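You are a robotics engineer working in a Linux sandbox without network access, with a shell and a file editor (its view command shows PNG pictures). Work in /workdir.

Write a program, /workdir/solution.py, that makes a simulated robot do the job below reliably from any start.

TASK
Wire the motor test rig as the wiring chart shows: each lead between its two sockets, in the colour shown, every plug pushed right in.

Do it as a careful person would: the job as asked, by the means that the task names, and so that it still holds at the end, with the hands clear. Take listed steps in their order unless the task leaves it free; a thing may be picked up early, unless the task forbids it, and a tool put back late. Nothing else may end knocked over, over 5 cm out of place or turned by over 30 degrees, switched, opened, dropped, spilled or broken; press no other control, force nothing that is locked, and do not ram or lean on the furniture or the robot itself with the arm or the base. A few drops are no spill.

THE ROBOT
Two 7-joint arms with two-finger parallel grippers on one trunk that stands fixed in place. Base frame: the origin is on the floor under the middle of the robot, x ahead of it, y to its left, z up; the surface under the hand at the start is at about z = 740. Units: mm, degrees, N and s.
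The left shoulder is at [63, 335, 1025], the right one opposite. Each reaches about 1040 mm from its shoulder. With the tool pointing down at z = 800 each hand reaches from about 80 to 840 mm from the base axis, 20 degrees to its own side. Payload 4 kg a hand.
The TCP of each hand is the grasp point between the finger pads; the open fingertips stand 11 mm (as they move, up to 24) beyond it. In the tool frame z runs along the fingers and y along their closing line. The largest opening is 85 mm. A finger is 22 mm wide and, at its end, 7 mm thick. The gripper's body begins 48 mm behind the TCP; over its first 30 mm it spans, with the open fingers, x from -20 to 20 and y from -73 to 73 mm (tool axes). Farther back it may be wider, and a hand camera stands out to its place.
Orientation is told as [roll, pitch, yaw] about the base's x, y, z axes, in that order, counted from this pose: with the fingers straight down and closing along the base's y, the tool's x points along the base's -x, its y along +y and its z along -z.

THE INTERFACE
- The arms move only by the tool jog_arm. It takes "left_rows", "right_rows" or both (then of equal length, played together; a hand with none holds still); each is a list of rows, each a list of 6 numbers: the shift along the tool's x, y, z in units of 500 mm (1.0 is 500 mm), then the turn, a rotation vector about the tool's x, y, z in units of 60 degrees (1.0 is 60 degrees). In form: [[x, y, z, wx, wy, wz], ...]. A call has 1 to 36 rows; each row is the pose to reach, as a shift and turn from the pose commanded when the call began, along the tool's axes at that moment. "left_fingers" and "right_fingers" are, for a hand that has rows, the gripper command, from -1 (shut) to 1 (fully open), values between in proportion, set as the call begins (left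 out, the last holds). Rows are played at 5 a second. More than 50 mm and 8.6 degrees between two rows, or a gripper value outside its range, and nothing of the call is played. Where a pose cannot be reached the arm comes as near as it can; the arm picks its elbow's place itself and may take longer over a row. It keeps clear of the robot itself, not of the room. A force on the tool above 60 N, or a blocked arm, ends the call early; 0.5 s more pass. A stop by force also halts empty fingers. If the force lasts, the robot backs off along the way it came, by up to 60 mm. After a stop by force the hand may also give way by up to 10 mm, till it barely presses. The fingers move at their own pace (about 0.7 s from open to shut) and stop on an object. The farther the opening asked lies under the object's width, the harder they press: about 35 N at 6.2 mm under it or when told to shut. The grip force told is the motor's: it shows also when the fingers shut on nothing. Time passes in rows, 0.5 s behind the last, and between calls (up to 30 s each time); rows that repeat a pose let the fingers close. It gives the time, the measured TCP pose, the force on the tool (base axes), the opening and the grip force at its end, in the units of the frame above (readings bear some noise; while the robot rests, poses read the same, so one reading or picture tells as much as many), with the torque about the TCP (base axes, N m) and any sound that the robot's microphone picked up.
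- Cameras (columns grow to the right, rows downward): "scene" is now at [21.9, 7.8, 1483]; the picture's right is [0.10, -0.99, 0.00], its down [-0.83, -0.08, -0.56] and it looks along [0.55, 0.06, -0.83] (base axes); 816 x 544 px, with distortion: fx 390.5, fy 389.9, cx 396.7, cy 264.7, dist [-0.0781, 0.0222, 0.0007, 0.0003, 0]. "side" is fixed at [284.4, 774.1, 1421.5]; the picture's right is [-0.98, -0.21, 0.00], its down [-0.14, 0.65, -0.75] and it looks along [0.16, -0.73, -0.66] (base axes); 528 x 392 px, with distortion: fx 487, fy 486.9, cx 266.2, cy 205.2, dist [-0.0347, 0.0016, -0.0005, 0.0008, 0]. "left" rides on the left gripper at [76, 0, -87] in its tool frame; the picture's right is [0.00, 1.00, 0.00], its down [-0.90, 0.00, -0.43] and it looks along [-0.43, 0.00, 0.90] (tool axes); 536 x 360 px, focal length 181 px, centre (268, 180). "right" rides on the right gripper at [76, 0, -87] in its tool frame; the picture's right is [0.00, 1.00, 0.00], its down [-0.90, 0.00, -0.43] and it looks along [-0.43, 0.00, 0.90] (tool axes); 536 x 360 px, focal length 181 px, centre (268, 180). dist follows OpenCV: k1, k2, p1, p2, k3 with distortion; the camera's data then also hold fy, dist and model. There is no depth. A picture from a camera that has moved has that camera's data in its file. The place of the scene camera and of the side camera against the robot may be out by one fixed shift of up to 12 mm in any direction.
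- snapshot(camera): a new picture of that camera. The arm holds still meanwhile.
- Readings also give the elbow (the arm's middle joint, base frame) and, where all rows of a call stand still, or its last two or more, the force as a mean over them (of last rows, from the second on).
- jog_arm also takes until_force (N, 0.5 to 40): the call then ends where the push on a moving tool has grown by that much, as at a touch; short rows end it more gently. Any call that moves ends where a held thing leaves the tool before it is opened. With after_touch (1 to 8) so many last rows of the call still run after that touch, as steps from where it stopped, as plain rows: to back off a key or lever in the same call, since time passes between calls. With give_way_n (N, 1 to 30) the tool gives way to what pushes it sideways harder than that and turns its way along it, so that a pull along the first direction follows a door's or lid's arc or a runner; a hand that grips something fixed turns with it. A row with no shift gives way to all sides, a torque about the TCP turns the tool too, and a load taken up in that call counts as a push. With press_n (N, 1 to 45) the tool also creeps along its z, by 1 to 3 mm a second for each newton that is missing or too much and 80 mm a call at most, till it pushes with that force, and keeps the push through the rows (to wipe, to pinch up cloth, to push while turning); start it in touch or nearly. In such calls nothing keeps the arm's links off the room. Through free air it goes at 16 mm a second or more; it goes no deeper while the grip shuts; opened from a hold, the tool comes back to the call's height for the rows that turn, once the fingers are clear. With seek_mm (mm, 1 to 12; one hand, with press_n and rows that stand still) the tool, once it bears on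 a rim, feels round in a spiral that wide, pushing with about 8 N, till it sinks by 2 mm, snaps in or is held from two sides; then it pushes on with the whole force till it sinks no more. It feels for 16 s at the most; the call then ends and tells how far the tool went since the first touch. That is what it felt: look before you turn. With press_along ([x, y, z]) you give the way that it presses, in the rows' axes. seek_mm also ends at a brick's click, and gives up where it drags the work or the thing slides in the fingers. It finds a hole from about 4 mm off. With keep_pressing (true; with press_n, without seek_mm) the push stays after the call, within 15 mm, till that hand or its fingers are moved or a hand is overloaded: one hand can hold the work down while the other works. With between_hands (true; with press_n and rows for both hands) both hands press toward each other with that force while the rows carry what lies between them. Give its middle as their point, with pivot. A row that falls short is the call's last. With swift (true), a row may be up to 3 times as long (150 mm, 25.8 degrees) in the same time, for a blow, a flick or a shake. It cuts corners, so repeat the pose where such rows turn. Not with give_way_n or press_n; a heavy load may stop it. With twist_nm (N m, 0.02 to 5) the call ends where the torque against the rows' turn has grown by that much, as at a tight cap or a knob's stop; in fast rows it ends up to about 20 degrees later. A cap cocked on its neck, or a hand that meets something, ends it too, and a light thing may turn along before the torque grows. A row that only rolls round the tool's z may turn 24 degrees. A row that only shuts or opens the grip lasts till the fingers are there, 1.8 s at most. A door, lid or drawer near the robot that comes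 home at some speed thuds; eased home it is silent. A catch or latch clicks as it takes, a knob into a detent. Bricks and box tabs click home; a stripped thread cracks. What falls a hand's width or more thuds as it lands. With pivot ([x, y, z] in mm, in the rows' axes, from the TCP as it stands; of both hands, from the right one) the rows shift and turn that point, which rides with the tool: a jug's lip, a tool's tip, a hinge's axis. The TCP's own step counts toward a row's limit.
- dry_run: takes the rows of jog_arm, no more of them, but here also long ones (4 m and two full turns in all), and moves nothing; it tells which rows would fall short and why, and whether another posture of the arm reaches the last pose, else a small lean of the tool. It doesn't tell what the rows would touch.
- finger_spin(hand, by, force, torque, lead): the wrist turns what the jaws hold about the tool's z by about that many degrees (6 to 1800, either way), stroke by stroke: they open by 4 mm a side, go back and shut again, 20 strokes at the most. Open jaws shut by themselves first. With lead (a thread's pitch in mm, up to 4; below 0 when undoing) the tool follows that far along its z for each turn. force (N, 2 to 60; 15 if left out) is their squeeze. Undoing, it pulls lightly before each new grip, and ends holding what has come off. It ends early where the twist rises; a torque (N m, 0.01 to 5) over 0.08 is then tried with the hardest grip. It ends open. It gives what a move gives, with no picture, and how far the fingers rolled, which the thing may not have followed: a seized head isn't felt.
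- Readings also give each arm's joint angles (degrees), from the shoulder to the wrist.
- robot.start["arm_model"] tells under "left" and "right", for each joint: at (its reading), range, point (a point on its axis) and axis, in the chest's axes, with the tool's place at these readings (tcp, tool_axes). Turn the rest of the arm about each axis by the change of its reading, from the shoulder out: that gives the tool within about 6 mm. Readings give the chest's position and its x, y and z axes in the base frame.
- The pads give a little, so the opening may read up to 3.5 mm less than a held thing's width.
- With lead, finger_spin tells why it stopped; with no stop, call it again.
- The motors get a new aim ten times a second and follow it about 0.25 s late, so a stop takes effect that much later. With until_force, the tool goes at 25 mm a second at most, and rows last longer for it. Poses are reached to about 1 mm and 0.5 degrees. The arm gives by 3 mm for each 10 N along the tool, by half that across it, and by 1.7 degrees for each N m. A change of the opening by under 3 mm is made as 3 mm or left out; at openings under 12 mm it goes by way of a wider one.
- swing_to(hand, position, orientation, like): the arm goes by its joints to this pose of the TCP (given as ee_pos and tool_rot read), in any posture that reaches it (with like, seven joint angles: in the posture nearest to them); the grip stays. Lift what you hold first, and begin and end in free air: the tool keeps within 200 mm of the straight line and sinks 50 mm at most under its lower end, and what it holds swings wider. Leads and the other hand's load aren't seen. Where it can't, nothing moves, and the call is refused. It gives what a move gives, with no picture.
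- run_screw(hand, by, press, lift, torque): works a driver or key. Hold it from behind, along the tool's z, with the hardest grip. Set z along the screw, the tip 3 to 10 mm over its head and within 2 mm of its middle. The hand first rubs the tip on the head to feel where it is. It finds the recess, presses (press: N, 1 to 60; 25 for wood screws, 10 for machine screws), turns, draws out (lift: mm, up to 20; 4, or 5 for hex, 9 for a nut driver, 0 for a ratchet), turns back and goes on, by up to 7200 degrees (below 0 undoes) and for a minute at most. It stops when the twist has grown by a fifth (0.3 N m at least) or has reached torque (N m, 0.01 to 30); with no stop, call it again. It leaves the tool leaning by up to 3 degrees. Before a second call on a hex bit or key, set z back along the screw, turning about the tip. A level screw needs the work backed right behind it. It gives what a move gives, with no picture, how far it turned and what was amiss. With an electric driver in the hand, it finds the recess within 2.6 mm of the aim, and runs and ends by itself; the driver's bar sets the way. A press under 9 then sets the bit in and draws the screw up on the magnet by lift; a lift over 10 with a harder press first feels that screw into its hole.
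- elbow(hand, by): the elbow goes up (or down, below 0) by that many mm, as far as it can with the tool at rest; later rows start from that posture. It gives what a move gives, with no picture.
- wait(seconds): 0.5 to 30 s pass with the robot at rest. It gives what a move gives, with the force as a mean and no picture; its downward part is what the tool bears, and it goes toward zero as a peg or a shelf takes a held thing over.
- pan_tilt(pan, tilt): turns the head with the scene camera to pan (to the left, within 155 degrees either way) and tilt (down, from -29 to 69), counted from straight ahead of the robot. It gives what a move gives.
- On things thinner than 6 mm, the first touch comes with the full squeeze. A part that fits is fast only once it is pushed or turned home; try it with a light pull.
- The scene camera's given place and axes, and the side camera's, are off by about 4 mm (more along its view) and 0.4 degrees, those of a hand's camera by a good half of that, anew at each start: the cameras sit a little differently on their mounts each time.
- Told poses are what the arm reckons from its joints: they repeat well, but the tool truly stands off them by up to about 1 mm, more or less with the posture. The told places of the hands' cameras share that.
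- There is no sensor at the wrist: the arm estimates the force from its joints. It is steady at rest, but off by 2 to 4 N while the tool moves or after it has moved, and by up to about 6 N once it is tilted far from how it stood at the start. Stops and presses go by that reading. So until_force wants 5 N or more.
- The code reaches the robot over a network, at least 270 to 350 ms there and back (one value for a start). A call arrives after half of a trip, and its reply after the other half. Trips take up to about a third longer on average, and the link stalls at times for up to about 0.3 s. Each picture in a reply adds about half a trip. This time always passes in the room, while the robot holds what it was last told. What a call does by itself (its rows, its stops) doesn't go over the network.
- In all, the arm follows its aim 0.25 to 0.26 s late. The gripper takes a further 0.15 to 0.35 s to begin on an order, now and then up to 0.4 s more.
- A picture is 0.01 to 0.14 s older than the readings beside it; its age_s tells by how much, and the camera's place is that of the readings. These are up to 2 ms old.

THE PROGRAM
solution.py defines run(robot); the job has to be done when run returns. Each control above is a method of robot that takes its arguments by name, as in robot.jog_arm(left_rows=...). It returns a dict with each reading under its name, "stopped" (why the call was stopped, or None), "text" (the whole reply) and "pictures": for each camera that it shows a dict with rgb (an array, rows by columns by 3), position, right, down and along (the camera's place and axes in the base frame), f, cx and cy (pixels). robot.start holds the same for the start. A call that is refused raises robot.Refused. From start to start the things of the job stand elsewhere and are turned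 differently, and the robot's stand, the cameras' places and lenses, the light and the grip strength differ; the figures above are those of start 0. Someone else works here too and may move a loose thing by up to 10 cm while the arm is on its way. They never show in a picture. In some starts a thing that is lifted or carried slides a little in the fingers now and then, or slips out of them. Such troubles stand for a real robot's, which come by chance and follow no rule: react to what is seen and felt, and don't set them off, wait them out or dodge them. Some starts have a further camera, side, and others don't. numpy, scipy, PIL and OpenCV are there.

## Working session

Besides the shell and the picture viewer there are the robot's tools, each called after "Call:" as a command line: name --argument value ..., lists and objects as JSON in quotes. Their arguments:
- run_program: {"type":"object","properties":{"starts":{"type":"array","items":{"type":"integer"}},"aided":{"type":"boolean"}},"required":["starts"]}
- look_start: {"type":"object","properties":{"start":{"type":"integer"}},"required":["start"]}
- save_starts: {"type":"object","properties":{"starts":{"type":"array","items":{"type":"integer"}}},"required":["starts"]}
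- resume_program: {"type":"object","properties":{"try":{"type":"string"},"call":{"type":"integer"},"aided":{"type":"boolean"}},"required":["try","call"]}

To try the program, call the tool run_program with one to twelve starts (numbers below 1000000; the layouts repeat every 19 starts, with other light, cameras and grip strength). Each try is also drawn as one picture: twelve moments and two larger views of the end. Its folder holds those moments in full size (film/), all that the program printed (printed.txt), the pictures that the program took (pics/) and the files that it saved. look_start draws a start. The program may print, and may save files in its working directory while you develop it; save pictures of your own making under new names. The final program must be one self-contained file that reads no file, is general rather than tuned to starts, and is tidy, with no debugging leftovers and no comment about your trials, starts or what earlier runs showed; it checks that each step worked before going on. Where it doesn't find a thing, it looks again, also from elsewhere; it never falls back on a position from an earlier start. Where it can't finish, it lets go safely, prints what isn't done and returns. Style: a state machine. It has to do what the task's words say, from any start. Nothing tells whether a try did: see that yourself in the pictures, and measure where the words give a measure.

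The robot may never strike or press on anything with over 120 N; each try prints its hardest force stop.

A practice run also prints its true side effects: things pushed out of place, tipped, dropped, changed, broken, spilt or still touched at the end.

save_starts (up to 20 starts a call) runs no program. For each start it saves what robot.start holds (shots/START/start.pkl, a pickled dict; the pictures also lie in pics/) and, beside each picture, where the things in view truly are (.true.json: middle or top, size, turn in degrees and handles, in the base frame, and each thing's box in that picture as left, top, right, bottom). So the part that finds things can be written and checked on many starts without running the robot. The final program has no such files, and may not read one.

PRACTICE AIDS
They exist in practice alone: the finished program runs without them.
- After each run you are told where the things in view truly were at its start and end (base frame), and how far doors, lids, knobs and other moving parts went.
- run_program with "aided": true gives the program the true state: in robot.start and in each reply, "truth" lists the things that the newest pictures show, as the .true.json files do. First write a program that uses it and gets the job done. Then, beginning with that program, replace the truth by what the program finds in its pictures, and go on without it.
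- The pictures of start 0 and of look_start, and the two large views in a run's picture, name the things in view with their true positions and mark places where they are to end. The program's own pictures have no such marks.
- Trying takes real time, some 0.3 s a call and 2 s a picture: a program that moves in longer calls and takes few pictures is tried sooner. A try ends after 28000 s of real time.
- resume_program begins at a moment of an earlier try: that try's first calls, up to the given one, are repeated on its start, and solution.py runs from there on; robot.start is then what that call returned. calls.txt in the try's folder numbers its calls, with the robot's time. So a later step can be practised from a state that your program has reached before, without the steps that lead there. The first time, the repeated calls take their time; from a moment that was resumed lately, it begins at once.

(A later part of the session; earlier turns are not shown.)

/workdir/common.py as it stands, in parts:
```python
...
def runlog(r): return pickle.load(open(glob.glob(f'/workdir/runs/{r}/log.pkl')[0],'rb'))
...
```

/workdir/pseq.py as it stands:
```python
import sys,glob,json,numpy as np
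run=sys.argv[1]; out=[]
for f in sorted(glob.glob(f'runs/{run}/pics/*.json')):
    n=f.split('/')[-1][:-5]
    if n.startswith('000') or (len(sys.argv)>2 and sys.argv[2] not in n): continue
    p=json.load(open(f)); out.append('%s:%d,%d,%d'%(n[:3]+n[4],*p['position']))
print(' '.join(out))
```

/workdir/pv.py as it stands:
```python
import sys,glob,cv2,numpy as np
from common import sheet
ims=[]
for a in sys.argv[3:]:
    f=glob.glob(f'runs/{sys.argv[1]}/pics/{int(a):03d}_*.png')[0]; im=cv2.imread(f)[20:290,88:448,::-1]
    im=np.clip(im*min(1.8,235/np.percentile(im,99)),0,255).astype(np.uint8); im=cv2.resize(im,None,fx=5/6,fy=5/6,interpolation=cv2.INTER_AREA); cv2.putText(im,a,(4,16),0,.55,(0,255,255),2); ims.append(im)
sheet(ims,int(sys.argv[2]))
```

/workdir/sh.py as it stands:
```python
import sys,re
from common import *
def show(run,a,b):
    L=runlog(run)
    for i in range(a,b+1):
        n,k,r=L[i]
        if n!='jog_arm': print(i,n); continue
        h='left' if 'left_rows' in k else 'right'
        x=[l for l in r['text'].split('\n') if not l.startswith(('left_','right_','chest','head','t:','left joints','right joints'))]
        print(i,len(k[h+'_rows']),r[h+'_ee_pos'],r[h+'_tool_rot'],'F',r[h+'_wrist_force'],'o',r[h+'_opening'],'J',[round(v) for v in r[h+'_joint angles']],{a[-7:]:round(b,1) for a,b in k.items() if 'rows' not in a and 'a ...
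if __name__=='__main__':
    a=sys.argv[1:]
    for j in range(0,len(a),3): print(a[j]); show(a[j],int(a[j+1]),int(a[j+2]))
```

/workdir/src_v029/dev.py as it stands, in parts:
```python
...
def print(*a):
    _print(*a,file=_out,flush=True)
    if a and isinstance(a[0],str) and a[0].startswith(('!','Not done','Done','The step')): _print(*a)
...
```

Call:
run_program --starts '[312,313,314,315,316,317,318,319,324,327,328,337]'

```text
start 312: the program ran to its end; ended at 564 s after 286 calls; force stops 0; side effects: none; picture: runs/030_start312/film.png
truly, at the start (base frame, mm): yellow lead middle [396.0, 383.0, 748.0]; yellow plug middle [376.0, 280.0, 766.0], turned 90.0 degrees; yellow plug middle [416.0, 280.0, 766.0], turned 90.0 degrees; blue lead middle [476.0, 383.0, 748.0]; blue plug middle [456.0, 280.0, 766.0], turned 90.0 degrees; blue plug middle [496.0, 280.0, 766.0], turned 90.0 degrees; black lead middle [556.0, 383.0, 748.0]; black plug middle [536.0, 280.0, 766.0], turned 90.0 degrees; black plug middle [576.0, 280.0, 766.0], turned 90.0 degrees; red lead middle [636.0, 383.0, 748.0]; red plug middle [616.0, 280.0, 766.0], turned 90.0 degrees; red plug middle [656.0, 280.0, 766.0], turned 90.0 degrees; yellow lead middle [396.0, -172.0, 748.0]; yellow plug middle [376.0, -70.0, 766.0], turned -90.0 degrees; yellow plug middle [416.0, -70.0, 766.0], turned -90.0 degrees; blue lead middle [476.0, -173.0, 748.0]
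truly, at the end (base frame, mm): yellow lead middle [394.0, 278.0, 763.0]; yellow plug middle [450.0, 224.0, 783.0], turned 166.0 degrees; yellow plug middle [502.0, 223.0, 783.0], turned 167.0 degrees; blue lead middle [431.0, 274.0, 779.0]; blue plug middle [449.0, 180.0, 783.0], turned 116.0 degrees; blue plug middle [501.0, 179.0, 783.0], turned 122.0 degrees; black lead middle [501.0, 277.0, 768.0]; black plug middle [549.0, 178.0, 783.0], turned 126.0 degrees; black plug middle [594.0, 222.0, 782.0], turned 134.0 degrees; red lead middle [580.0, 249.0, 775.0]; red plug middle [593.0, 178.0, 783.0], turned 114.0 degrees; red plug middle [592.0, 128.0, 783.0], turned 112.0 degrees; yellow lead middle [410.0, -28.0, 770.0]; yellow plug middle [447.0, 24.0, 783.0], turned -157.0 degrees; yellow plug middle [499.0, 67.0, 783.0], turned -135.0 degrees; blue lead middle [407.0, -34.0, 768.0]
Done: every lead is wired.

start 313: the program ran to its end; ended at 520 s after 284 calls; force stops 0; side effects: none; picture: runs/030_start313/film.png
truly, at the start (base frame, mm): yellow lead middle [396.0, 333.0, 748.0]; yellow plug middle [376.0, 230.0, 766.0], turned 90.0 degrees; yellow plug middle [416.0, 230.0, 766.0], turned 90.0 degrees; blue lead middle [476.0, 332.0, 748.0]; blue plug middle [456.0, 230.0, 766.0], turned 90.0 degrees; blue plug middle [496.0, 230.0, 766.0], turned 90.0 degrees; black lead middle [556.0, 333.0, 748.0]; black plug middle [536.0, 230.0, 766.0], turned 90.0 degrees; black plug middle [576.0, 230.0, 766.0], turned 90.0 degrees; red lead middle [636.0, 333.0, 748.0]; red plug middle [616.0, 230.0, 766.0], turned 90.0 degrees; red plug middle [656.0, 230.0, 766.0], turned 90.0 degrees; yellow lead middle [396.0, -223.0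, 748.0]; yellow plug middle [376.0, -120.0, 766.0], turned -90.0 degrees; yellow plug middle [416.0, -120.0, 766.0], turned -90.0 degrees; blue lead middle [476.0, -223.0, 748.0]
truly, at the end (base frame, mm): yellow lead middle [407.0, 207.0, 770.0]; yellow plug middle [455.0, 143.0, 783.0], turned 161.0 degrees; yellow plug middle [507.0, 142.0, 783.0], turned 166.0 degrees; blue lead middle [420.0, 182.0, 773.0]; blue plug middle [455.0, 98.0, 783.0], turned 121.0 degrees; blue plug middle [507.0, 98.0, 783.0], turned 124.0 degrees; black lead middle [504.0, 195.0, 770.0]; black plug middle [555.0, 98.0, 783.0], turned 128.0 degrees; black plug middle [599.0, 142.0, 783.0], turned 138.0 degrees; red lead middle [577.0, 170.0, 783.0]; red plug middle [599.0, 98.0, 782.0], turned 116.0 degrees; red plug middle [599.0, 48.0, 783.0], turned 117.0 degrees; yellow lead middle [414.0, -103.0, 766.0]; yellow plug middle [455.0, -57.0, 783.0], turned -167.0 degrees; yellow plug middle [507.0, -14.0, 783.0], turned -133.0 degrees; blue lead middle [413.0, -114.0, 767.0]
Done: every lead is wired.

start 314: the program ran to its end; ended at 709 s after 354 calls; force stops 0; side effects: none; picture: runs/030_start314/film.png
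truly, at the start (base frame, mm): yellow lead middle [496.0, 283.0, 748.0]; yellow plug middle [476.0, 180.0, 766.0], turned 90.0 degrees; yellow plug middle [516.0, 180.0, 766.0], turned 90.0 degrees; blue lead middle [576.0, 283.0, 748.0]; blue plug middle [556.0, 180.0, 766.0], turned 90.0 degrees; blue plug middle [596.0, 180.0, 766.0], turned 90.0 degrees; black lead middle [656.0, 283.0, 748.0]; black plug middle [636.0, 180.0, 766.0], turned 90.0 degrees; black plug middle [676.0, 180.0, 766.0], turned 90.0 degrees; red lead middle [736.0, 283.0, 748.0]; red plug middle [716.0, 180.0, 766.0], turned 90.0 degrees; red plug middle [756.0, 180.0, 766.0], turned 90.0 degrees; yellow lead middle [496.0, -272.0, 748.0]; yellow plug middle [476.0, -170.0, 766.0], turned -90.0 degrees; yellow plug middle [516.0, -170.0, 766.0], turned -90.0 degrees; blue lead middle [576.0, -273.0, 748.0]
truly, at the end (base frame, mm): yellow lead middle [516.0, 151.0, 771.0]; yellow plug middle [578.0, 103.0, 783.0], turned 165.0 degrees; yellow plug middle [630.0, 100.0, 783.0], turned 164.0 degrees; blue lead middle [530.0, 131.0, 772.0]; blue plug middle [575.0, 59.0, 783.0], turned 132.0 degrees; blue plug middle [627.0, 56.0, 783.0], turned 127.0 degrees; black lead middle [620.0, 139.0, 783.0]; black plug middle [675.0, 53.0, 783.0], turned 130.0 degrees; black plug middle [722.0, 95.0, 783.0], turned 149.0 degrees; red lead middle [698.0, 122.0, 783.0]; red plug middle [719.0, 51.0, 783.0], turned 123.0 degrees; red plug middle [716.0, 1.0, 783.0], turned 113.0 degrees; yellow lead middle [520.0, -138.0, 768.0]; yellow plug middle [566.0, -97.0, 783.0], turned -171.0 degrees; yellow plug middle [621.0, -56.0, 783.0], turned -137.0 degrees; blue lead middle [516.0, -146.0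, 767.0]
Done: every lead is wired.

start 315: the program ran to its end; ended at 524 s after 285 calls; force stops 0; side effects: none; picture: runs/030_start315/film.png
truly, at the start (base frame, mm): yellow lead middle [496.0, 283.0, 748.0]; yellow plug middle [476.0, 180.0, 766.0], turned 90.0 degrees; yellow plug middle [516.0, 180.0, 766.0], turned 90.0 degrees; blue lead middle [576.0, 282.0, 748.0]; blue plug middle [556.0, 180.0, 766.0], turned 90.0 degrees; blue plug middle [596.0, 180.0, 766.0], turned 90.0 degrees; black lead middle [656.0, 283.0, 748.0]; black plug middle [636.0, 180.0, 766.0], turned 90.0 degrees; black plug middle [676.0, 180.0, 766.0], turned 90.0 degrees; red lead middle [736.0, 283.0, 748.0]; red plug middle [716.0, 180.0, 766.0], turned 90.0 degrees; red plug middle [756.0, 180.0, 766.0], turned 90.0 degrees; yellow lead middle [496.0, -273.0, 748.0]; yellow plug middle [476.0, -170.0, 766.0], turned -90.0 degrees; yellow plug middle [516.0, -170.0, 766.0], turned -90.0 degrees; blue lead middle [576.0, -273.0, 748.0]
truly, at the end (base frame, mm): yellow lead middle [478.0, 170.0, 762.0]; yellow plug middle [527.0, 109.0, 783.0], turned 156.0 degrees; yellow plug middle [579.0, 104.0, 783.0], turned 159.0 degrees; blue lead middle [519.0, 163.0, 780.0]; blue plug middle [523.0, 66.0, 783.0], turned 110.0 degrees; blue plug middle [574.0, 60.0, 783.0], turned 108.0 degrees; black lead middle [588.0, 161.0, 769.0]; black plug middle [622.0, 56.0, 783.0], turned 115.0 degrees; black plug middle [670.0, 95.0, 783.0], turned 117.0 degrees; red lead middle [656.0, 125.0, 782.0]; red plug middle [666.0, 51.0, 783.0], turned 111.0 degrees; red plug middle [661.0, 2.0, 783.0], turned 111.0 degrees; yellow lead middle [494.0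, -158.0, 767.0]; yellow plug middle [507.0, -90.0, 783.0], turned -141.0 degrees; yellow plug middle [563.0, -51.0, 783.0], turned -137.0 degrees; blue lead middle [478.0, -157.0, 765.0]
Done: every lead is wired.

start 316: the program ran to its end; ended at 525 s after 285 calls; force stops 0; side effects: none; picture: runs/030_start316/film.png
truly, at the start (base frame, mm): yellow lead middle [446.0, 283.0, 748.0]; yellow plug middle [426.0, 180.0, 766.0], turned 90.0 degrees; yellow plug middle [466.0, 180.0, 766.0], turned 90.0 degrees; blue lead middle [526.0, 283.0, 748.0]; blue plug middle [506.0, 180.0, 766.0], turned 90.0 degrees; blue plug middle [546.0, 180.0, 766.0], turned 90.0 degrees; black lead middle [606.0, 283.0, 748.0]; black plug middle [586.0, 180.0, 766.0], turned 90.0 degrees; black plug middle [626.0, 180.0, 766.0], turned 90.0 degrees; red lead middle [686.0, 283.0, 748.0]; red plug middle [666.0, 180.0, 766.0], turned 90.0 degrees; red plug middle [706.0, 180.0, 766.0], turned 90.0 degrees; yellow lead middle [446.0, -272.0, 748.0]; yellow plug middle [426.0, -170.0, 766.0], turned -90.0 degrees; yellow plug middle [466.0, -170.0, 766.0], turned -90.0 degrees; blue lead middle [526.0, -273.0, 748.0]
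truly, at the end (base frame, mm): yellow lead middle [431.0, 165.0, 762.0]; yellow plug middle [485.0, 107.0, 783.0], turned 160.0 degrees; yellow plug middle [537.0, 107.0, 782.0], turned 162.0 degrees; blue lead middle [470.0, 160.0, 781.0]; blue plug middle [484.0, 63.0, 783.0], turned 115.0 degrees; blue plug middle [536.0, 63.0, 783.0], turned 117.0 degrees; black lead middle [541.0, 165.0, 769.0]; black plug middle [584.0, 63.0, 783.0], turned 119.0 degrees; black plug middle [629.0, 107.0, 783.0], turned 121.0 degrees; red lead middle [613.0, 135.0, 782.0]; red plug middle [628.0, 63.0, 783.0], turned 115.0 degrees; red plug middle [628.0, 13.0, 783.0], turned 114.0 degrees; yellow lead middle [451.0, -146.0, 768.0]; yellow plug middle [484.0, -93.0, 783.0], turned -156.0 degrees; yellow plug middle [536.0, -49.0, 783.0], turned -134.0 degrees; blue lead middle [452.0, -157.0, 768.0]
Done: every lead is wired.

start 317: the program ran to its end; ended at 560 s after 288 calls; force stops 0; side effects: none; picture: runs/030_start317/film.png
truly, at the start (base frame, mm): yellow lead middle [446.0, 183.0, 748.0]; yellow plug middle [426.0, 80.0, 766.0], turned 90.0 degrees; yellow plug middle [466.0, 80.0, 766.0], turned 90.0 degrees; blue lead middle [526.0, 183.0, 748.0]; blue plug middle [506.0, 80.0, 766.0], turned 90.0 degrees; blue plug middle [546.0, 80.0, 766.0], turned 90.0 degrees; black lead middle [606.0, 183.0, 748.0]; black plug middle [586.0, 80.0, 766.0], turned 90.0 degrees; black plug middle [626.0, 80.0, 766.0], turned 90.0 degrees; red lead middle [686.0, 183.0, 748.0]; red plug middle [666.0, 80.0, 766.0], turned 90.0 degrees; red plug middle [706.0, 80.0, 766.0], turned 90.0 degrees; yellow lead middle [446.0, -372.0, 748.0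]; yellow plug middle [426.0, -270.0, 766.0], turned -90.0 degrees; yellow plug middle [466.0, -270.0, 766.0], turned -90.0 degrees; blue lead middle [526.0, -373.0, 748.0]
truly, at the end (base frame, mm): yellow lead middle [451.0, 64.0, 766.0]; yellow plug middle [496.0, -1.0, 783.0], turned 162.0 degrees; yellow plug middle [548.0, -2.0, 782.0], turned 165.0 degrees; blue lead middle [463.0, 40.0, 771.0]; blue plug middle [495.0, -45.0, 783.0], turned 116.0 degrees; blue plug middle [547.0, -46.0, 783.0], turned 120.0 degrees; black lead middle [549.0, 54.0, 770.0]; black plug middle [595.0, -46.0, 783.0], turned 123.0 degrees; black plug middle [640.0, -3.0, 783.0], turned 130.0 degrees; red lead middle [621.0, 25.0, 783.0]; red plug middle [639.0, -47.0, 782.0], turned 114.0 degrees; red plug middle [639.0, -97.0, 783.0], turned 114.0 degrees; yellow lead middle [454.0, -248.0, 767.0]; yellow plug middle [493.0, -201.0, 783.0], turned -163.0 degrees; yellow plug middle [546.0, -158.0, 783.0], turned -140.0 degrees; blue lead middle [460.0, -264.0, 767.0]
Done: every lead is wired.

start 318: the program ran to its end; ended at 574 s after 285 calls; force stops 0; side effects: none; picture: runs/030_start318/film.png
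truly, at the start (base frame, mm): yellow lead middle [446.0, 283.0, 748.0]; yellow plug middle [426.0, 180.0, 766.0], turned 90.0 degrees; yellow plug middle [466.0, 180.0, 766.0], turned 90.0 degrees; blue lead middle [526.0, 283.0, 748.0]; blue plug middle [506.0, 180.0, 766.0], turned 90.0 degrees; blue plug middle [546.0, 180.0, 766.0], turned 90.0 degrees; black lead middle [606.0, 283.0, 748.0]; black plug middle [586.0, 180.0, 766.0], turned 90.0 degrees; black plug middle [626.0, 180.0, 766.0], turned 90.0 degrees; red lead middle [686.0, 283.0, 748.0]; red plug middle [666.0, 180.0, 766.0], turned 90.0 degrees; red plug middle [706.0, 180.0, 766.0], turned 90.0 degrees; yellow lead middle [446.0, -272.0, 748.0]; yellow plug middle [426.0, -170.0, 766.0], turned -90.0 degrees; yellow plug middle [466.0, -170.0, 766.0], turned -90.0 degrees; blue lead middle [526.0, -273.0, 748.0]
truly, at the end (base frame, mm): yellow lead middle [428.0, 173.0, 761.0]; yellow plug middle [462.0, 95.0, 783.0], turned 144.0 degrees; yellow plug middle [514.0, 94.0, 783.0], turned 147.0 degrees; blue lead middle [448.0, 148.0, 779.0]; blue plug middle [461.0, 51.0, 783.0], turned 113.0 degrees; blue plug middle [513.0, 50.0, 783.0], turned 111.0 degrees; black lead middle [526.0, 156.0, 769.0]; black plug middle [561.0, 49.0, 783.0], turned 114.0 degrees; black plug middle [606.0, 92.0, 783.0], turned 115.0 degrees; red lead middle [600.0, 120.0, 782.0]; red plug middle [605.0, 48.0, 783.0], turned 113.0 degrees; red plug middle [604.0, -2.0, 783.0], turned 114.0 degrees; yellow lead middle [441.0, -170.0, 767.0]; yellow plug middle [457.0, -105.0, 783.0], turned -146.0 degrees; yellow plug middle [510.0, -62.0, 783.0], turned -133.0 degrees; blue lead middle [426.0, -169.0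, 765.0]
Done: every lead is wired.

start 319: the program ran to its end; ended at 704 s after 358 calls; force stops 0; side effects: none; picture: runs/030_start319/film.png
truly, at the start (base frame, mm): yellow lead middle [446.0, 233.0, 748.0]; yellow plug middle [426.0, 130.0, 766.0], turned 90.0 degrees; yellow plug middle [466.0, 130.0, 766.0], turned 90.0 degrees; blue lead middle [526.0, 233.0, 748.0]; blue plug middle [506.0, 130.0, 766.0], turned 90.0 degrees; blue plug middle [546.0, 130.0, 766.0], turned 90.0 degrees; black lead middle [606.0, 233.0, 748.0]; black plug middle [586.0, 130.0, 766.0], turned 90.0 degrees; black plug middle [626.0, 130.0, 766.0], turned 90.0 degrees; red lead middle [642.0, 193.0, 755.0]; red plug middle [660.0, 106.0, 746.0], turned -120.0 degrees; red plug middle [706.0, 130.0, 766.0], turned 90.0 degrees; yellow lead middle [446.0, -322.0, 748.0]; yellow plug middle [426.0, -220.0, 766.0], turned -90.0 degrees; yellow plug middle [466.0, -220.0, 766.0], turned -90.0 degrees; blue lead middle [526.0, -323.0, 748.0]
truly, at the end (base frame, mm): yellow lead middle [431.0, 117.0, 761.0]; yellow plug middle [469.0, 41.0, 783.0], turned 145.0 degrees; yellow plug middle [521.0, 41.0, 783.0], turned 151.0 degrees; blue lead middle [449.0, 91.0, 775.0]; blue plug middle [469.0, -3.0, 783.0], turned 115.0 degrees; blue plug middle [521.0, -3.0, 783.0], turned 118.0 degrees; black lead middle [532.0, 105.0, 769.0]; black plug middle [569.0, -2.0, 783.0], turned 115.0 degrees; black plug middle [613.0, 42.0, 783.0], turned 117.0 degrees; red lead middle [656.0, 39.0, 779.0]; red plug middle [613.0, -2.0, 783.0], turned 121.0 degrees; red plug middle [614.0, -52.0, 783.0], turned 112.0 degrees; yellow lead middle [440.0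, -213.0, 766.0]; yellow plug middle [470.0, -159.0, 783.0], turned -156.0 degrees; yellow plug middle [522.0, -115.0, 783.0], turned -134.0 degrees; blue lead middle [441.0, -223.0, 765.0]
Done: every lead is wired.

start 324: the program ran to its end; ended at 662 s after 338 calls; force stops 0; side effects: none; picture: runs/030_start324/film.png
truly, at the start (base frame, mm): yellow lead middle [546.0, 183.0, 748.0]; yellow plug middle [526.0, 80.0, 766.0], turned 90.0 degrees; yellow plug middle [566.0, 80.0, 766.0], turned 90.0 degrees; blue lead middle [626.0, 183.0, 748.0]; blue plug middle [606.0, 80.0, 766.0], turned 90.0 degrees; blue plug middle [646.0, 80.0, 766.0], turned 90.0 degrees; black lead middle [706.0, 183.0, 748.0]; black plug middle [686.0, 80.0, 766.0], turned 90.0 degrees; black plug middle [726.0, 80.0, 766.0], turned 90.0 degrees; red lead middle [786.0, 183.0, 748.0]; red plug middle [766.0, 80.0, 766.0], turned 90.0 degrees; red plug middle [806.0, 80.0, 766.0], turned 90.0 degrees; yellow lead middle [546.0, -372.0, 748.0]; yellow plug middle [526.0, -270.0, 766.0], turned -90.0 degrees; yellow plug middle [566.0, -270.0, 766.0], turned -90.0 degrees; blue lead middle [626.0, -373.0, 748.0]
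truly, at the end (base frame, mm): yellow lead middle [531.0, 66.0, 762.0]; yellow plug middle [584.0, 7.0, 783.0], turned 158.0 degrees; yellow plug middle [636.0, 7.0, 782.0], turned 162.0 degrees; blue lead middle [571.0, 60.0, 781.0]; blue plug middle [584.0, -37.0, 783.0], turned 115.0 degrees; blue plug middle [636.0, -37.0, 783.0], turned 114.0 degrees; black lead middle [638.0, 64.0, 769.0]; black plug middle [684.0, -37.0, 783.0], turned 120.0 degrees; black plug middle [728.0, 7.0, 783.0], turned 126.0 degrees; red lead middle [711.0, 34.0, 784.0]; red plug middle [728.0, -37.0, 783.0], turned 115.0 degrees; red plug middle [728.0, -87.0, 783.0], turned 123.0 degrees; yellow lead middle [551.0, -246.0, 768.0]; yellow plug middle [584.0, -193.0, 783.0], turned -156.0 degrees; yellow plug middle [636.0, -149.0, 783.0], turned -132.0 degrees; blue lead middle [549.0, -255.0, 768.0]
Done: every lead is wired.

start 327: the program ran to its end; ended at 557 s after 285 calls; force stops 0; side effects: none; picture: runs/030_start327/film.png
truly, at the start (base frame, mm): yellow lead middle [496.0, 283.0, 748.0]; yellow plug middle [476.0, 180.0, 766.0], turned 90.0 degrees; yellow plug middle [516.0, 180.0, 766.0], turned 90.0 degrees; blue lead middle [576.0, 283.0, 748.0]; blue plug middle [556.0, 180.0, 766.0], turned 90.0 degrees; blue plug middle [596.0, 180.0, 766.0], turned 90.0 degrees; black lead middle [656.0, 283.0, 748.0]; black plug middle [636.0, 180.0, 766.0], turned 90.0 degrees; black plug middle [676.0, 180.0, 766.0], turned 90.0 degrees; red lead middle [736.0, 283.0, 748.0]; red plug middle [716.0, 180.0, 766.0], turned 90.0 degrees; red plug middle [756.0, 180.0, 766.0], turned 90.0 degrees; yellow lead middle [496.0, -272.0, 748.0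]; yellow plug middle [476.0, -170.0, 766.0], turned -90.0 degrees; yellow plug middle [516.0, -170.0, 766.0], turned -90.0 degrees; blue lead middle [576.0, -273.0, 748.0]
truly, at the end (base frame, mm): yellow lead middle [506.0, 163.0, 763.0]; yellow plug middle [563.0, 111.0, 783.0], turned 166.0 degrees; yellow plug middle [615.0, 107.0, 783.0], turned 162.0 degrees; blue lead middle [537.0, 157.0, 779.0]; blue plug middle [560.0, 67.0, 783.0], turned 121.0 degrees; blue plug middle [612.0, 63.0, 783.0], turned 125.0 degrees; black lead middle [615.0, 160.0, 769.0]; black plug middle [660.0, 60.0, 783.0], turned 129.0 degrees; black plug middle [706.0, 101.0, 783.0], turned 140.0 degrees; red lead middle [684.0, 130.0, 782.0]; red plug middle [703.0, 57.0, 783.0], turned 116.0 degrees; red plug middle [700.0, 7.0, 783.0], turned 111.0 degrees; yellow lead middle [510.0, -137.0, 768.0]; yellow plug middle [550.0, -89.0, 783.0], turned -162.0 degrees; yellow plug middle [604.0, -48.0, 783.0], turned -138.0 degrees; blue lead middle [511.0, -149.0, 769.0]
Done: every lead is wired.

start 328: the program ran to its end; ended at 535 s after 284 calls; force stops 0; side effects: none; picture: runs/030_start328/film.png
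truly, at the start (base frame, mm): yellow lead middle [396.0, 383.0, 748.0]; yellow plug middle [376.0, 280.0, 766.0], turned 90.0 degrees; yellow plug middle [416.0, 280.0, 766.0], turned 90.0 degrees; blue lead middle [476.0, 382.0, 748.0]; blue plug middle [456.0, 280.0, 766.0], turned 90.0 degrees; blue plug middle [496.0, 280.0, 766.0], turned 90.0 degrees; black lead middle [556.0, 383.0, 748.0]; black plug middle [536.0, 280.0, 766.0], turned 90.0 degrees; black plug middle [576.0, 280.0, 766.0], turned 90.0 degrees; red lead middle [636.0, 383.0, 748.0]; red plug middle [616.0, 280.0, 766.0], turned 90.0 degrees; red plug middle [656.0, 280.0, 766.0], turned 90.0 degrees; yellow lead middle [396.0, -173.0, 748.0]; yellow plug middle [376.0, -70.0, 766.0], turned -90.0 degrees; yellow plug middle [416.0, -70.0, 766.0], turned -90.0 degrees; blue lead middle [476.0, -173.0, 748.0]
truly, at the end (base frame, mm): yellow lead middle [370.0, 283.0, 759.0]; yellow plug middle [397.0, 197.0, 783.0], turned 134.0 degrees; yellow plug middle [449.0, 202.0, 783.0], turned 143.0 degrees; blue lead middle [383.0, 251.0, 774.0]; blue plug middle [402.0, 153.0, 783.0], turned 122.0 degrees; blue plug middle [453.0, 159.0, 783.0], turned 120.0 degrees; black lead middle [457.0, 269.0, 767.0]; black plug middle [501.0, 164.0, 783.0], turned 122.0 degrees; black plug middle [540.0, 212.0, 783.0], turned 121.0 degrees; red lead middle [531.0, 240.0, 782.0]; red plug middle [545.0, 168.0, 783.0], turned 122.0 degrees; red plug middle [550.0, 119.0, 783.0], turned 118.0 degrees; yellow lead middle [393.0, -59.0, 767.0]; yellow plug middle [418.0, -2.0, 783.0], turned -150.0 degrees; yellow plug middle [465.0, 47.0, 783.0], turned -126.0 degrees; blue lead middle [392.0, -69.0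, 767.0]
Done: every lead is wired.

start 337: the program ran to its end; ended at 580 s after 285 calls; force stops 0; side effects: none; picture: runs/030_start337/film.png
truly, at the start (base frame, mm): yellow lead middle [446.0, 283.0, 748.0]; yellow plug middle [426.0, 180.0, 766.0], turned 90.0 degrees; yellow plug middle [466.0, 180.0, 766.0], turned 90.0 degrees; blue lead middle [526.0, 283.0, 748.0]; blue plug middle [506.0, 180.0, 766.0], turned 90.0 degrees; blue plug middle [546.0, 180.0, 766.0], turned 90.0 degrees; black lead middle [606.0, 283.0, 748.0]; black plug middle [586.0, 180.0, 766.0], turned 90.0 degrees; black plug middle [626.0, 180.0, 766.0], turned 90.0 degrees; red lead middle [686.0, 283.0, 748.0]; red plug middle [666.0, 180.0, 766.0], turned 90.0 degrees; red plug middle [706.0, 180.0, 766.0], turned 90.0 degrees; yellow lead middle [446.0, -272.0, 748.0]; yellow plug middle [426.0, -170.0, 766.0], turned -90.0 degrees; yellow plug middle [466.0, -170.0, 766.0], turned -90.0 degrees; blue lead middle [526.0, -273.0, 748.0]
truly, at the end (base frame, mm): yellow lead middle [428.0, 173.0, 760.0]; yellow plug middle [462.0, 95.0, 783.0], turned 143.0 degrees; yellow plug middle [514.0, 94.0, 783.0], turned 149.0 degrees; blue lead middle [444.0, 146.0, 775.0]; blue plug middle [461.0, 51.0, 783.0], turned 114.0 degrees; blue plug middle [513.0, 50.0, 783.0], turned 116.0 degrees; black lead middle [524.0, 155.0, 769.0]; black plug middle [561.0, 49.0, 783.0], turned 118.0 degrees; black plug middle [606.0, 92.0, 782.0], turned 120.0 degrees; red lead middle [598.0, 121.0, 782.0]; red plug middle [605.0, 48.0, 783.0], turned 114.0 degrees; red plug middle [604.0, -2.0, 783.0], turned 112.0 degrees; yellow lead middle [440.0,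 -169.0, 767.0]; yellow plug middle [457.0, -105.0, 783.0], turned -146.0 degrees; yellow plug middle [510.0, -62.0, 783.0], turned -135.0 degrees; blue lead middle [426.0, -169.0, 765.0]
Done: every lead is wired.
```

```bash
cd /workdir && python verify.py 030 2>&1 | tail -14; cat runs/030_*/printed.txt | sort | uniq -c; for s in 314; do echo == $s; python pseq.py 030_start$s | fold -w 220; done
```

```text
030_start312 rise mm [-1.1, 0.1, 4.8, -0.8, -0.6, -0.1, -0.3, -0.6, -0.6, -0.9, -1.2, -0.9, -1.2, -0.4, -0.6, -0.5] min score 0.48
030_start313 rise mm [-0.1, 0.9, -0.8, -1.2, -0.8, -0.4, 0.4, -0.5, -0.7, -0.5, -0.8, -0.5, -0.6, -0.2, -0.6, -0.4] min score 0.49
030_start314 rise mm [-0.7, 0.7, -0.0, -0.9, -1.3, 0.0, 0.1, 0.6, -0.1, -0.2, -0.3, 0.6, -0.8, -0.1, -0.3, -0.7] min score 0.47
030_start315 rise mm [-2.0, 0.9, -0.7, -1.2, -1.5, -0.4, -1.2, -0.6, -0.2, -0.4, -0.4, -0.4, -0.4, 0.4, -0.3, -0.7] min score 0.55
030_start316 rise mm [-2.4, -0.1, 2.3, -1.8, -1.3, -0.6, -1.3, -0.3, -0.1, -0.4, -0.3, -0.2, -0.7, 0.3, -0.1, -0.5] min score 0.55
030_start317 rise mm [-0.2, 0.4, 2.2, -1.5, -1.3, -0.4, 0.7, -0.3, -0.4, -0.3, -0.4, 0.3, -0.6, 0.4, 0.1, -0.8] min score 0.54
030_start318 rise mm [-1.6, 1.2, 1.0, -0.8, -0.3, -0.1, -1.0, -0.0, -0.6, -0.6, -0.5, -0.5, -0.7, -0.2, -0.8, -1.0] min score 0.58
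030_start319 rise mm [-1.5, 0.7, 3.6, -1.2, -0.6, -0.6, -1.1, -1.2, -0.4, -0.4, -0.7, -0.6, -1.1, -0.4, -0.3, -0.8] min score 0.59
030_start324 rise mm [-0.2, 0.2, -3.8, -0.8, -0.7, -0.1, -0.8, -0.9, 0.0, -0.5, -0.8, -0.8, -1.0, -0.0, -0.3, 0.0] min score 0.52
030_start327 rise mm [0.6, 1.1, -0.5, -1.2, -1.2, -0.0, 0.9, 0.2, -0.3, -0.5, -1.1, -0.9, -1.2, -0.6, -0.7, -0.7] min score 0.53
030_start328 rise mm [-2.1, 0.1, -0.4, -1.1, 1.0, -0.1, -1.4, 0.1, -0.1, -0.3, -0.8, 0.2, -0.8, 0.5, 0.3, 1.2] min score 0.48
030_start337 rise mm [-2.4, 0.2, -1.9, -1.6, -1.1, -0.2, -1.2, 0.2, -0.7, -0.5, -0.7, -0.6, -0.7, -0.2, -0.8, -0.7] min score 0.50
     12 Done: every lead is wired.
== 314
007s:28,0,1490 010l:597,77,989 012l:605,0,972 015l:598,-15,937 017l:645,96,992 018l:645,96,992 021l:447,126,926 027l:577,24,956 030l:578,27,922 040l:486,126,926 047l:593,32,957 049l:593,33,922 060l:527,126,926 066l:539,-
7,957 069l:538,-7,922 079l:567,126,926 093l:543,279,931 095l:598,234,930 098l:643,279,931 100l:598,279,931 102l:546,4,942 119l:538,-8,955 121l:539,-6,923 130l:463,279,931 132l:517,234,930 135l:562,279,931 137l:599,278,93
0 150l:524,226,939 161l:508,178,932 163l:569,118,926 169l:642,-22,958 171l:641,-18,922 180l:606,126,926 185l:637,-13,956 187l:638,-12,923 196l:631,132,922 202l:665,37,952 204l:664,40,918 212l:653,148,917 218l:654,-20,938
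 220l:656,-17,904 229l:684,145,909 234l:630,-19,944 236l:629,-19,910 245l:568,46,930 247l:648,42,931 249l:728,38,931 251l:708,-17,931 257r:600,-83,990 259r:606,-2,972 261r:601,13,935 263r:645,-99,992 264r:645,-99,992 266
r:447,-118,925 272r:576,-22,956 274r:575,-21,922 283r:487,-119,926 288r:586,9,955 290r:585,10,922 299r:527,-118,926 304r:535,13,955 306r:533,11,922 314r:567,-117,925 320r:585,-33,956 322r:584,-33,922 330r:607,-118,925 33
6r:648,-30,955 338r:645,-30,921 346r:647,-117,925 351r:676,-39,956 354r:676,-40,922 362r:688,-118,926 367r:631,5,954 369r:630,5,921 378r:698,-134,917 383r:632,-31,947 385r:630,-31,914 394r:563,-42,930 396r:643,-46,929 39
8r:724,-50,930 400r:712,8,930
```

View /workdir/v/a.png

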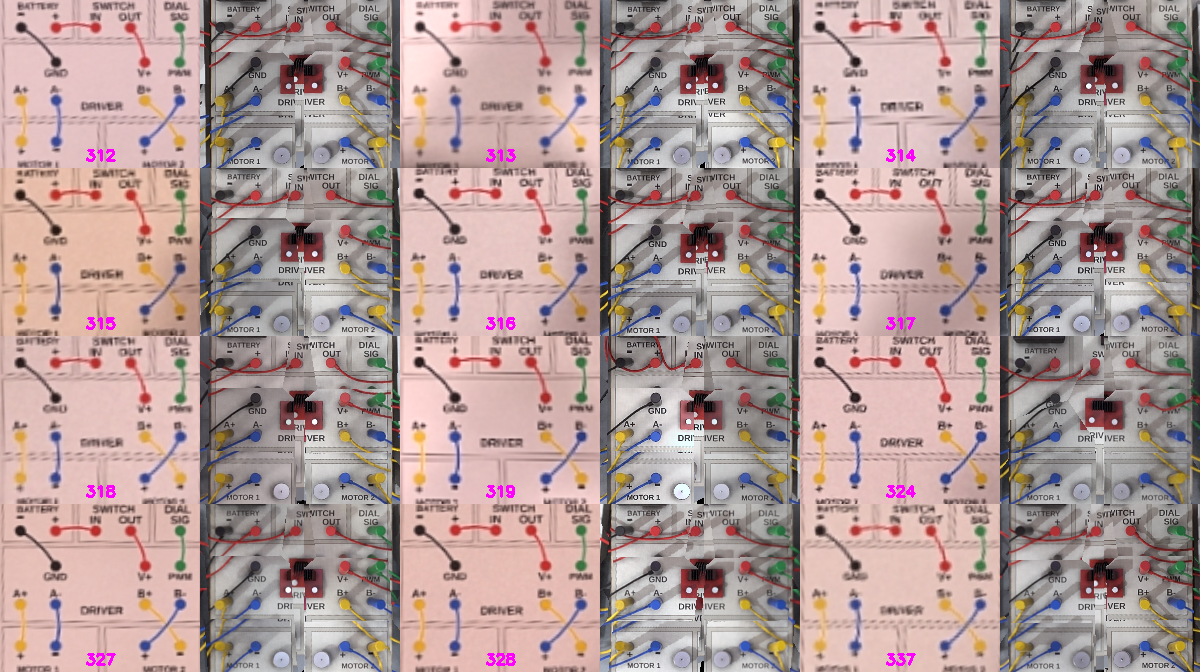

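```bash
cd /workdir && sed -n 60,125p runs/030_start314/calls.txt | awk '{printf "%s:%s:%s  ", $1,$2,substr($4,1,4)}' | fold -w 220; echo; python pv.py 030_start314 5 60 66 69 79 93 95 98 100 102 119 121 130 132 135 137 150 161 163 169 171
```

```text
60:119.4:jog_  61:119.7:snap  62:122.1:jog_  63:123.9:jog_  64:125.3:jog_  65:128.9:jog_  66:131.8:jog_  67:134.8:jog_  68:138.0:jog_  69:139.2:jog_  70:141.0:jog_  71:143.2:jog_  72:143.5:snap  73:145.9:jog_  74:146.2:s
nap  75:148.3:jog_  76:148.6:snap  77:151.4:jog_  78:151.7:snap  79:155.3:jog_  80:155.6:snap  81:157.2:jog_  82:159.0:jog_  83:160.4:jog_  84:163.2:jog_  85:167.7:jog_  86:176.7:jog_  87:182.6:jog_  88:187.8:jog_  89:19
2.0:jog_  90:197.0:jog_  91:199.4:jog_  92:199.7:snap  93:202.5:jog_  94:202.8:snap  95:204.5:jog_  96:206.9:jog_  97:208.5:jog_  98:210.9:jog_  99:212.7:jog_  100:214.4:jog_  101:218.0:jog_  102:218.3:snap  103:220.7:jo
g_  104:220.9:snap  105:223.1:jog_  106:223.4:snap  107:226.2:jog_  108:226.6:snap  109:231.9:jog_  110:236.8:jog_  111:240.4:jog_  112:242.9:jog_  113:244.3:jog_  114:245.7:jog_  115:248.9:jog_  116:251.1:jog_  117:256.
4:jog_  118:260.6:jog_  119:260.9:snap  120:263.2:jog_  121:265.8:jog_  122:267.4:jog_  123:269.3:jog_  124:271.9:jog_  125:277.6:jog_  
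```

View /workdir/v/a.png

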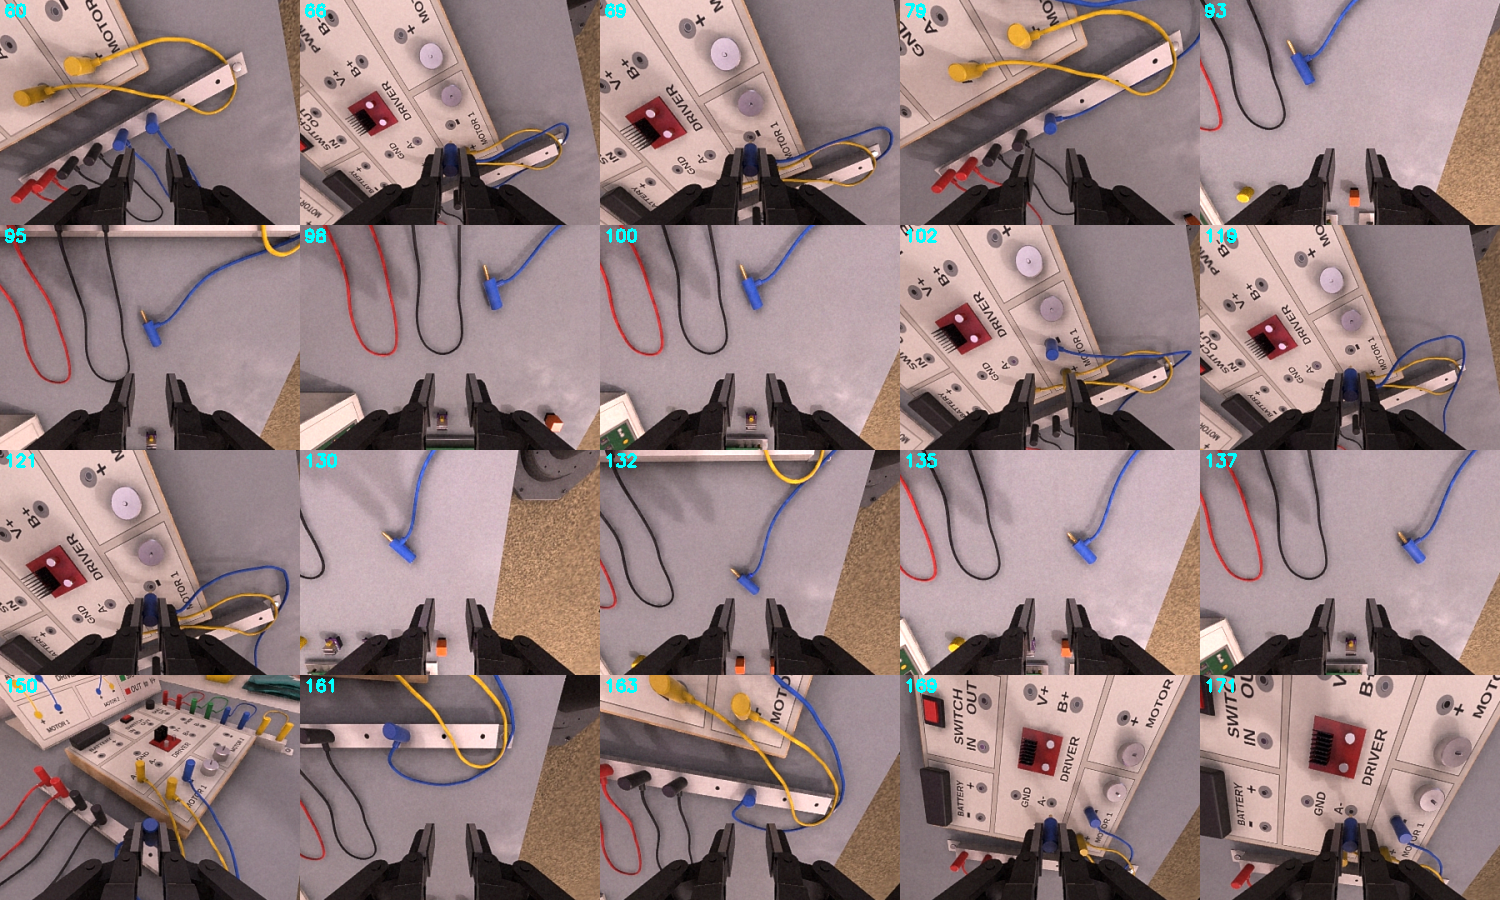

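```bash
cd /workdir && cat > src/x3.py <<'E'
# dev only: stop after the first four plugs
_Wiring=Wiring
class Wiring(_Wiring):
    def choose(self):
        if sum(e.done for e in self.ends)>=4: return self.finish
        return super().choose()
E
./mk.sh x3.py dev.py; python pv.py 029_start303 5 125 131 133 142 150 153 158 161 170 175
```

```text
(no output)
```

Call:
run_program --starts '[314]' --aided true

```text
start 314: the program ran to its end; ended at 337 s after 150 calls; force stops 0; side effects: none; picture: runs/031_start314/film.png
truly, at the start (base frame, mm): yellow lead middle [496.0, 283.0, 748.0]; yellow plug middle [476.0, 180.0, 766.0], turned 90.0 degrees; yellow plug middle [516.0, 180.0, 766.0], turned 90.0 degrees; blue lead middle [576.0, 283.0, 748.0]; blue plug middle [556.0, 180.0, 766.0], turned 90.0 degrees; blue plug middle [596.0, 180.0, 766.0], turned 90.0 degrees; black lead middle [656.0, 283.0, 748.0]; black plug middle [636.0, 180.0, 766.0], turned 90.0 degrees; black plug middle [676.0, 180.0, 766.0], turned 90.0 degrees; red lead middle [736.0, 283.0, 748.0]; red plug middle [716.0, 180.0, 766.0], turned 90.0 degrees; red plug middle [756.0, 180.0, 766.0], turned 90.0 degrees; yellow lead middle [496.0, -272.0, 748.0]; yellow plug middle [476.0, -170.0, 766.0], turned -90.0 degrees; yellow plug middle [516.0, -170.0, 766.0], turned -90.0 degrees; blue lead middle [576.0, -273.0, 748.0]
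truly, at the end (base frame, mm): yellow lead middle [518.0, 153.0, 771.0]; yellow plug middle [578.0, 103.0, 783.0], turned 165.0 degrees; yellow plug middle [630.0, 100.0, 783.0], turned 164.0 degrees; blue lead middle [534.0, 133.0, 772.0]; blue plug middle [575.0, 59.0, 783.0], turned 130.0 degrees; blue plug middle [627.0, 56.0, 782.0], turned 125.0 degrees; black lead middle [656.0, 283.0, 748.0]; black plug middle [636.0, 180.0, 766.0], turned 90.0 degrees; black plug middle [676.0, 180.0, 766.0], turned 90.0 degrees; red lead middle [736.0, 283.0, 748.0]; red plug middle [716.0, 180.0, 766.0], turned 90.0 degrees; red plug middle [756.0, 180.0, 766.0], turned 90.0 degrees; yellow lead middle [496.0, -272.0, 748.0]; yellow plug middle [476.0, -170.0, 766.0], turned -90.0 degrees; yellow plug middle [516.0, -170.0, 766.0], turned -90.0 degrees; blue lead middle [576.0, -273.0, 748.0]
! carry fell short A-
! POP 84
! haul A- None
! A- slanted
! stood A- 16
Not done: no plug is home in BATTERY -, BATTERY +, IN, OUT, SIG, GND, V+, PWM, B+, B-, MOTOR 2 +, MOTOR 2 -
```

View /workdir/v/a.png

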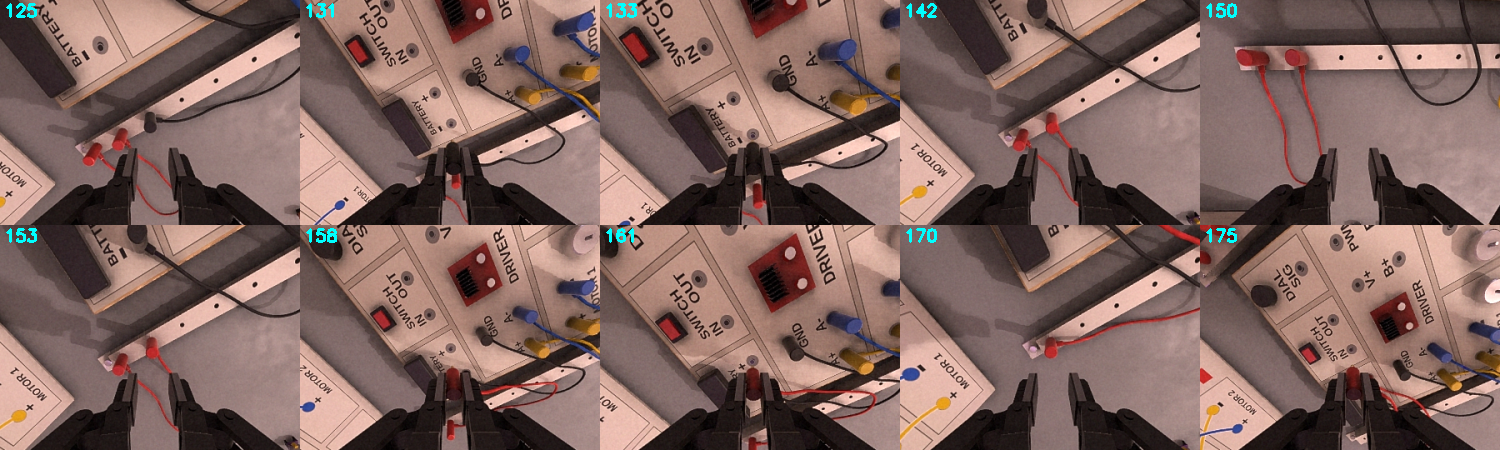

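```bash
cd /workdir && python sh.py 031_start314 56 73; python - <<'E'
from common import *
L=runlog('031_start314')
for i in (65,66): print(L[i][2]['text'])
E
sed -n 104,130p runs/029_start303/calls.txt | awk '{printf "%s:%s:%s  ", $1,$2,substr($4,1,4)}' | fold -w 220
```

```text
031_start314
56 4 [575.4, 59.6, 817.3] [0.0, 0.1, 58.7] F [0.4, -1.0, 5.7] o 12.7 J [19, 51, -17, 73, 15, 58, 83] {'press_n': 10, 'e_way_n': 1} 
57 8 [575.3, 58.9, 810.4] [-0.1, -0.6, 58.6] F [-0.7, 0.0, 18.8] o 12.7 J [20, 51, -16, 74, 16, 57, 83] {'press_n': 20, 'e_way_n': 1} heard: snap
58 1 [575.2, 59.1, 810.3] [-0.1, -0.5, 58.6] F [1.3, -0.7, -0.3] o 26.7 J [20, 51, -16, 74, 16, 57, 83] {'fingers': -0.4} 
59 4 [573.0, 59.9, 847.6] [0.6, -0.7, 58.6] F [0.3, -1.9, -0.4] o 26.7 J [19, 49, -17, 72, 15, 62, 83]  
60 8 [603.8, 193.1, 839.5] [0.2, -0.1, 60.2] F [2.9, -2.4, -1.3] o 26.7 J [4, 47, -18, 78, 15, 58, 95] {'fingers': -0.4} 
61 snapshot
62 7 [596.9, 179.2, 822.7] [-0.2, 0.0, 90.1] F [1.6, -1.5, -0.3] o 26.7 J [10, 47, -10, 80, 9, 54, 68]  
63 5 [597.1, 180.5, 794.1] [0.3, 0.0, 90.1] F [1.3, -1.4, 0.3] o 26.7 J [10, 49, -10, 80, 10, 51, 67]  
64 1 [596.6, 180.4, 794.2] [0.4, 0.0, 90.1] F [-0.5, -2.2, -0.1] o 12.7 J [10, 49, -10, 80, 10, 52, 67] {'fingers': -1.0} 
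65 14 [623.0, 60.5, 863.3] [1.0, -0.2, 59.5] F [-8.1, 7.0, -3.7] o 12.7 J [18, 54, -18, 57, 15, 72, 86]  
66 10 [601.7, 175.5, 840.3] [-0.8, 0.9, 89.7] F [0.6, -1.8, -0.1] o 12.7 J [10, 45, -10, 78, 8, 56, 69]  
67 11 [596.7, 279.3, 826.9] [-0.1, 0.0, 90.2] F [0.7, -1.2, -0.8] o 12.7 J [-1, 44, -11, 84, 9, 52, 77]  
68 13 [597.4, 279.3, 791.0] [-0.1, 0.0, 90.2] F [1.3, -1.8, -0.2] o 12.7 J [-1, 48, -10, 85, 10, 48, 77] {'l_force': 6} stopped in row 11 (left hand): the force on the tool changed by as much as was asked; the commanded pose now lies on the row's line, as far along as t
69 1 [597.3, 279.3, 791.0] [-0.1, 0.0, 90.2] F [1.2, -1.7, -0.5] o 26.7 J [-1, 48, -10, 85, 10, 48, 77] {'fingers': -0.4} 
70 5 [597.2, 279.4, 844.6] [-0.2, 0.0, 90.2] F [1.2, 0.1, 1.1] o 26.7 J [-1, 43, -11, 83, 9, 55, 77]  
71 7 [542.7, 355.5, 843.4] [-0.1, -0.1, 90.1] F [2.2, -0.2, 0.3] o 26.7 J [-11, 37, -12, 95, 10, 48, 84] {'fingers': -0.4} 
72 snapshot
73 7 [597.0, 310.3, 843.2] [0.4, 0.0, 89.7] F [0.5, -0.8, -0.3] o 26.7 J [-5, 43, -12, 83, 10, 55, 81] {'fingers': -0.4} 
t: 131.0
left_ee_pos: [623.0, 60.5, 863.3]
left_tool_rot: [1.0, -0.2, 59.5]
left_wrist_force: [-8.1, 7.0, -3.7]
left_mean force: [-7.76, 6.54, -4.09]
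left_ft_torque: [0.27, 0.47, -0.11]
left_opening: 12.7
left_finger_force: 25.8
left_joint angles: [18.4, 54.1, -17.6, 56.9, 15.2, 72.0, 86.4]
left_elbow: [384.1, 228.1, 1273.0]
right_ee_pos: [349.9, -479.9, 1030.0]
right_tool_rot: [0.0, 0.1, -79.9]
right_wrist_force: [-0.3, -2.6, 0.6]
right_mean force: [-0.23, -2.52, 0.6]
right_ft_torque: [0.45, 0.08, -0.05]
right_opening: 85.3
right_finger_force: 0.0
right_joint angles: [-28.1, 4.1, -0.4, 105.4, -0.1, 70.5, 127.8]
right_elbow: [83.9, -349.1, 1444.0]
left joints allow a turn about the tool's z of: [100.0, -290.0]
chest position: [-0.1, 0.1, 1024.9]
chest axes: [[1.0, 0.0, 0.0001], [0.0, 1.0, -0.0002], [-0.0001, 0.0002, 1.0]]
head pan, tilt: [0.3, 50.8]
t: 133.9
left_ee_pos: [601.7, 175.5, 840.3]
left_tool_rot: [-0.8, 0.9, 89.7]
left_wrist_force: [0.6, -1.8, -0.1]
left_mean force: [0.78, -1.56, -0.6]
left_ft_torque: [0.38, 0.02, -0.14]
left_opening: 12.7
left_finger_force: 25.5
left_joint angles: [9.6, 45.4, -10.5, 78.5, 8.2, 55.8, 68.7]
left_elbow: [356.2, 285.0, 1321.0]
right_ee_pos: [350.0, -480.1, 1029.9]
right_tool_rot: [0.0, 0.1, -79.9]
right_wrist_force: [-0.6, -2.3, -0.1]
right_mean force: [-0.52, -2.22, -0.06]
right_ft_torque: [0.48, -0.13, 0.03]
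right_opening: 85.3
right_finger_force: 0.0
right_joint angles: [-28.1, 4.1, -0.4, 105.4, -0.1, 70.5, 127.8]
right_elbow: [83.9, -349.1, 1444.0]
left joints allow a turn about the tool's z of: [140.0, -290.0]
chest position: [-0.0, -0.1, 1024.9]
chest axes: [[1.0, 0.0, 0.0], [0.0, 1.0, 0.0], [0.0, 0.0, 1.0]]
head pan, tilt: [0.3, 50.8]
104:207.8:jog_  105:208.1:snap  106:211.0:jog_  107:211.3:snap  108:213.0:jog_  109:215.6:jog_  110:217.2:jog_  111:219.7:jog_  112:221.6:jog_  113:223.2:jog_  114:225.7:jog_  115:226.0:snap  116:228.2:jog_  117:230.0:jo
g_  118:231.5:jog_  119:233.1:jog_  120:234.8:jog_  121:238.0:jog_  122:238.4:snap  123:241.2:jog_  124:241.6:snap  125:243.9:jog_  126:245.8:jog_  127:247.2:jog_  128:251.1:jog_  129:251.4:snap  130:254.2:jog_  
```

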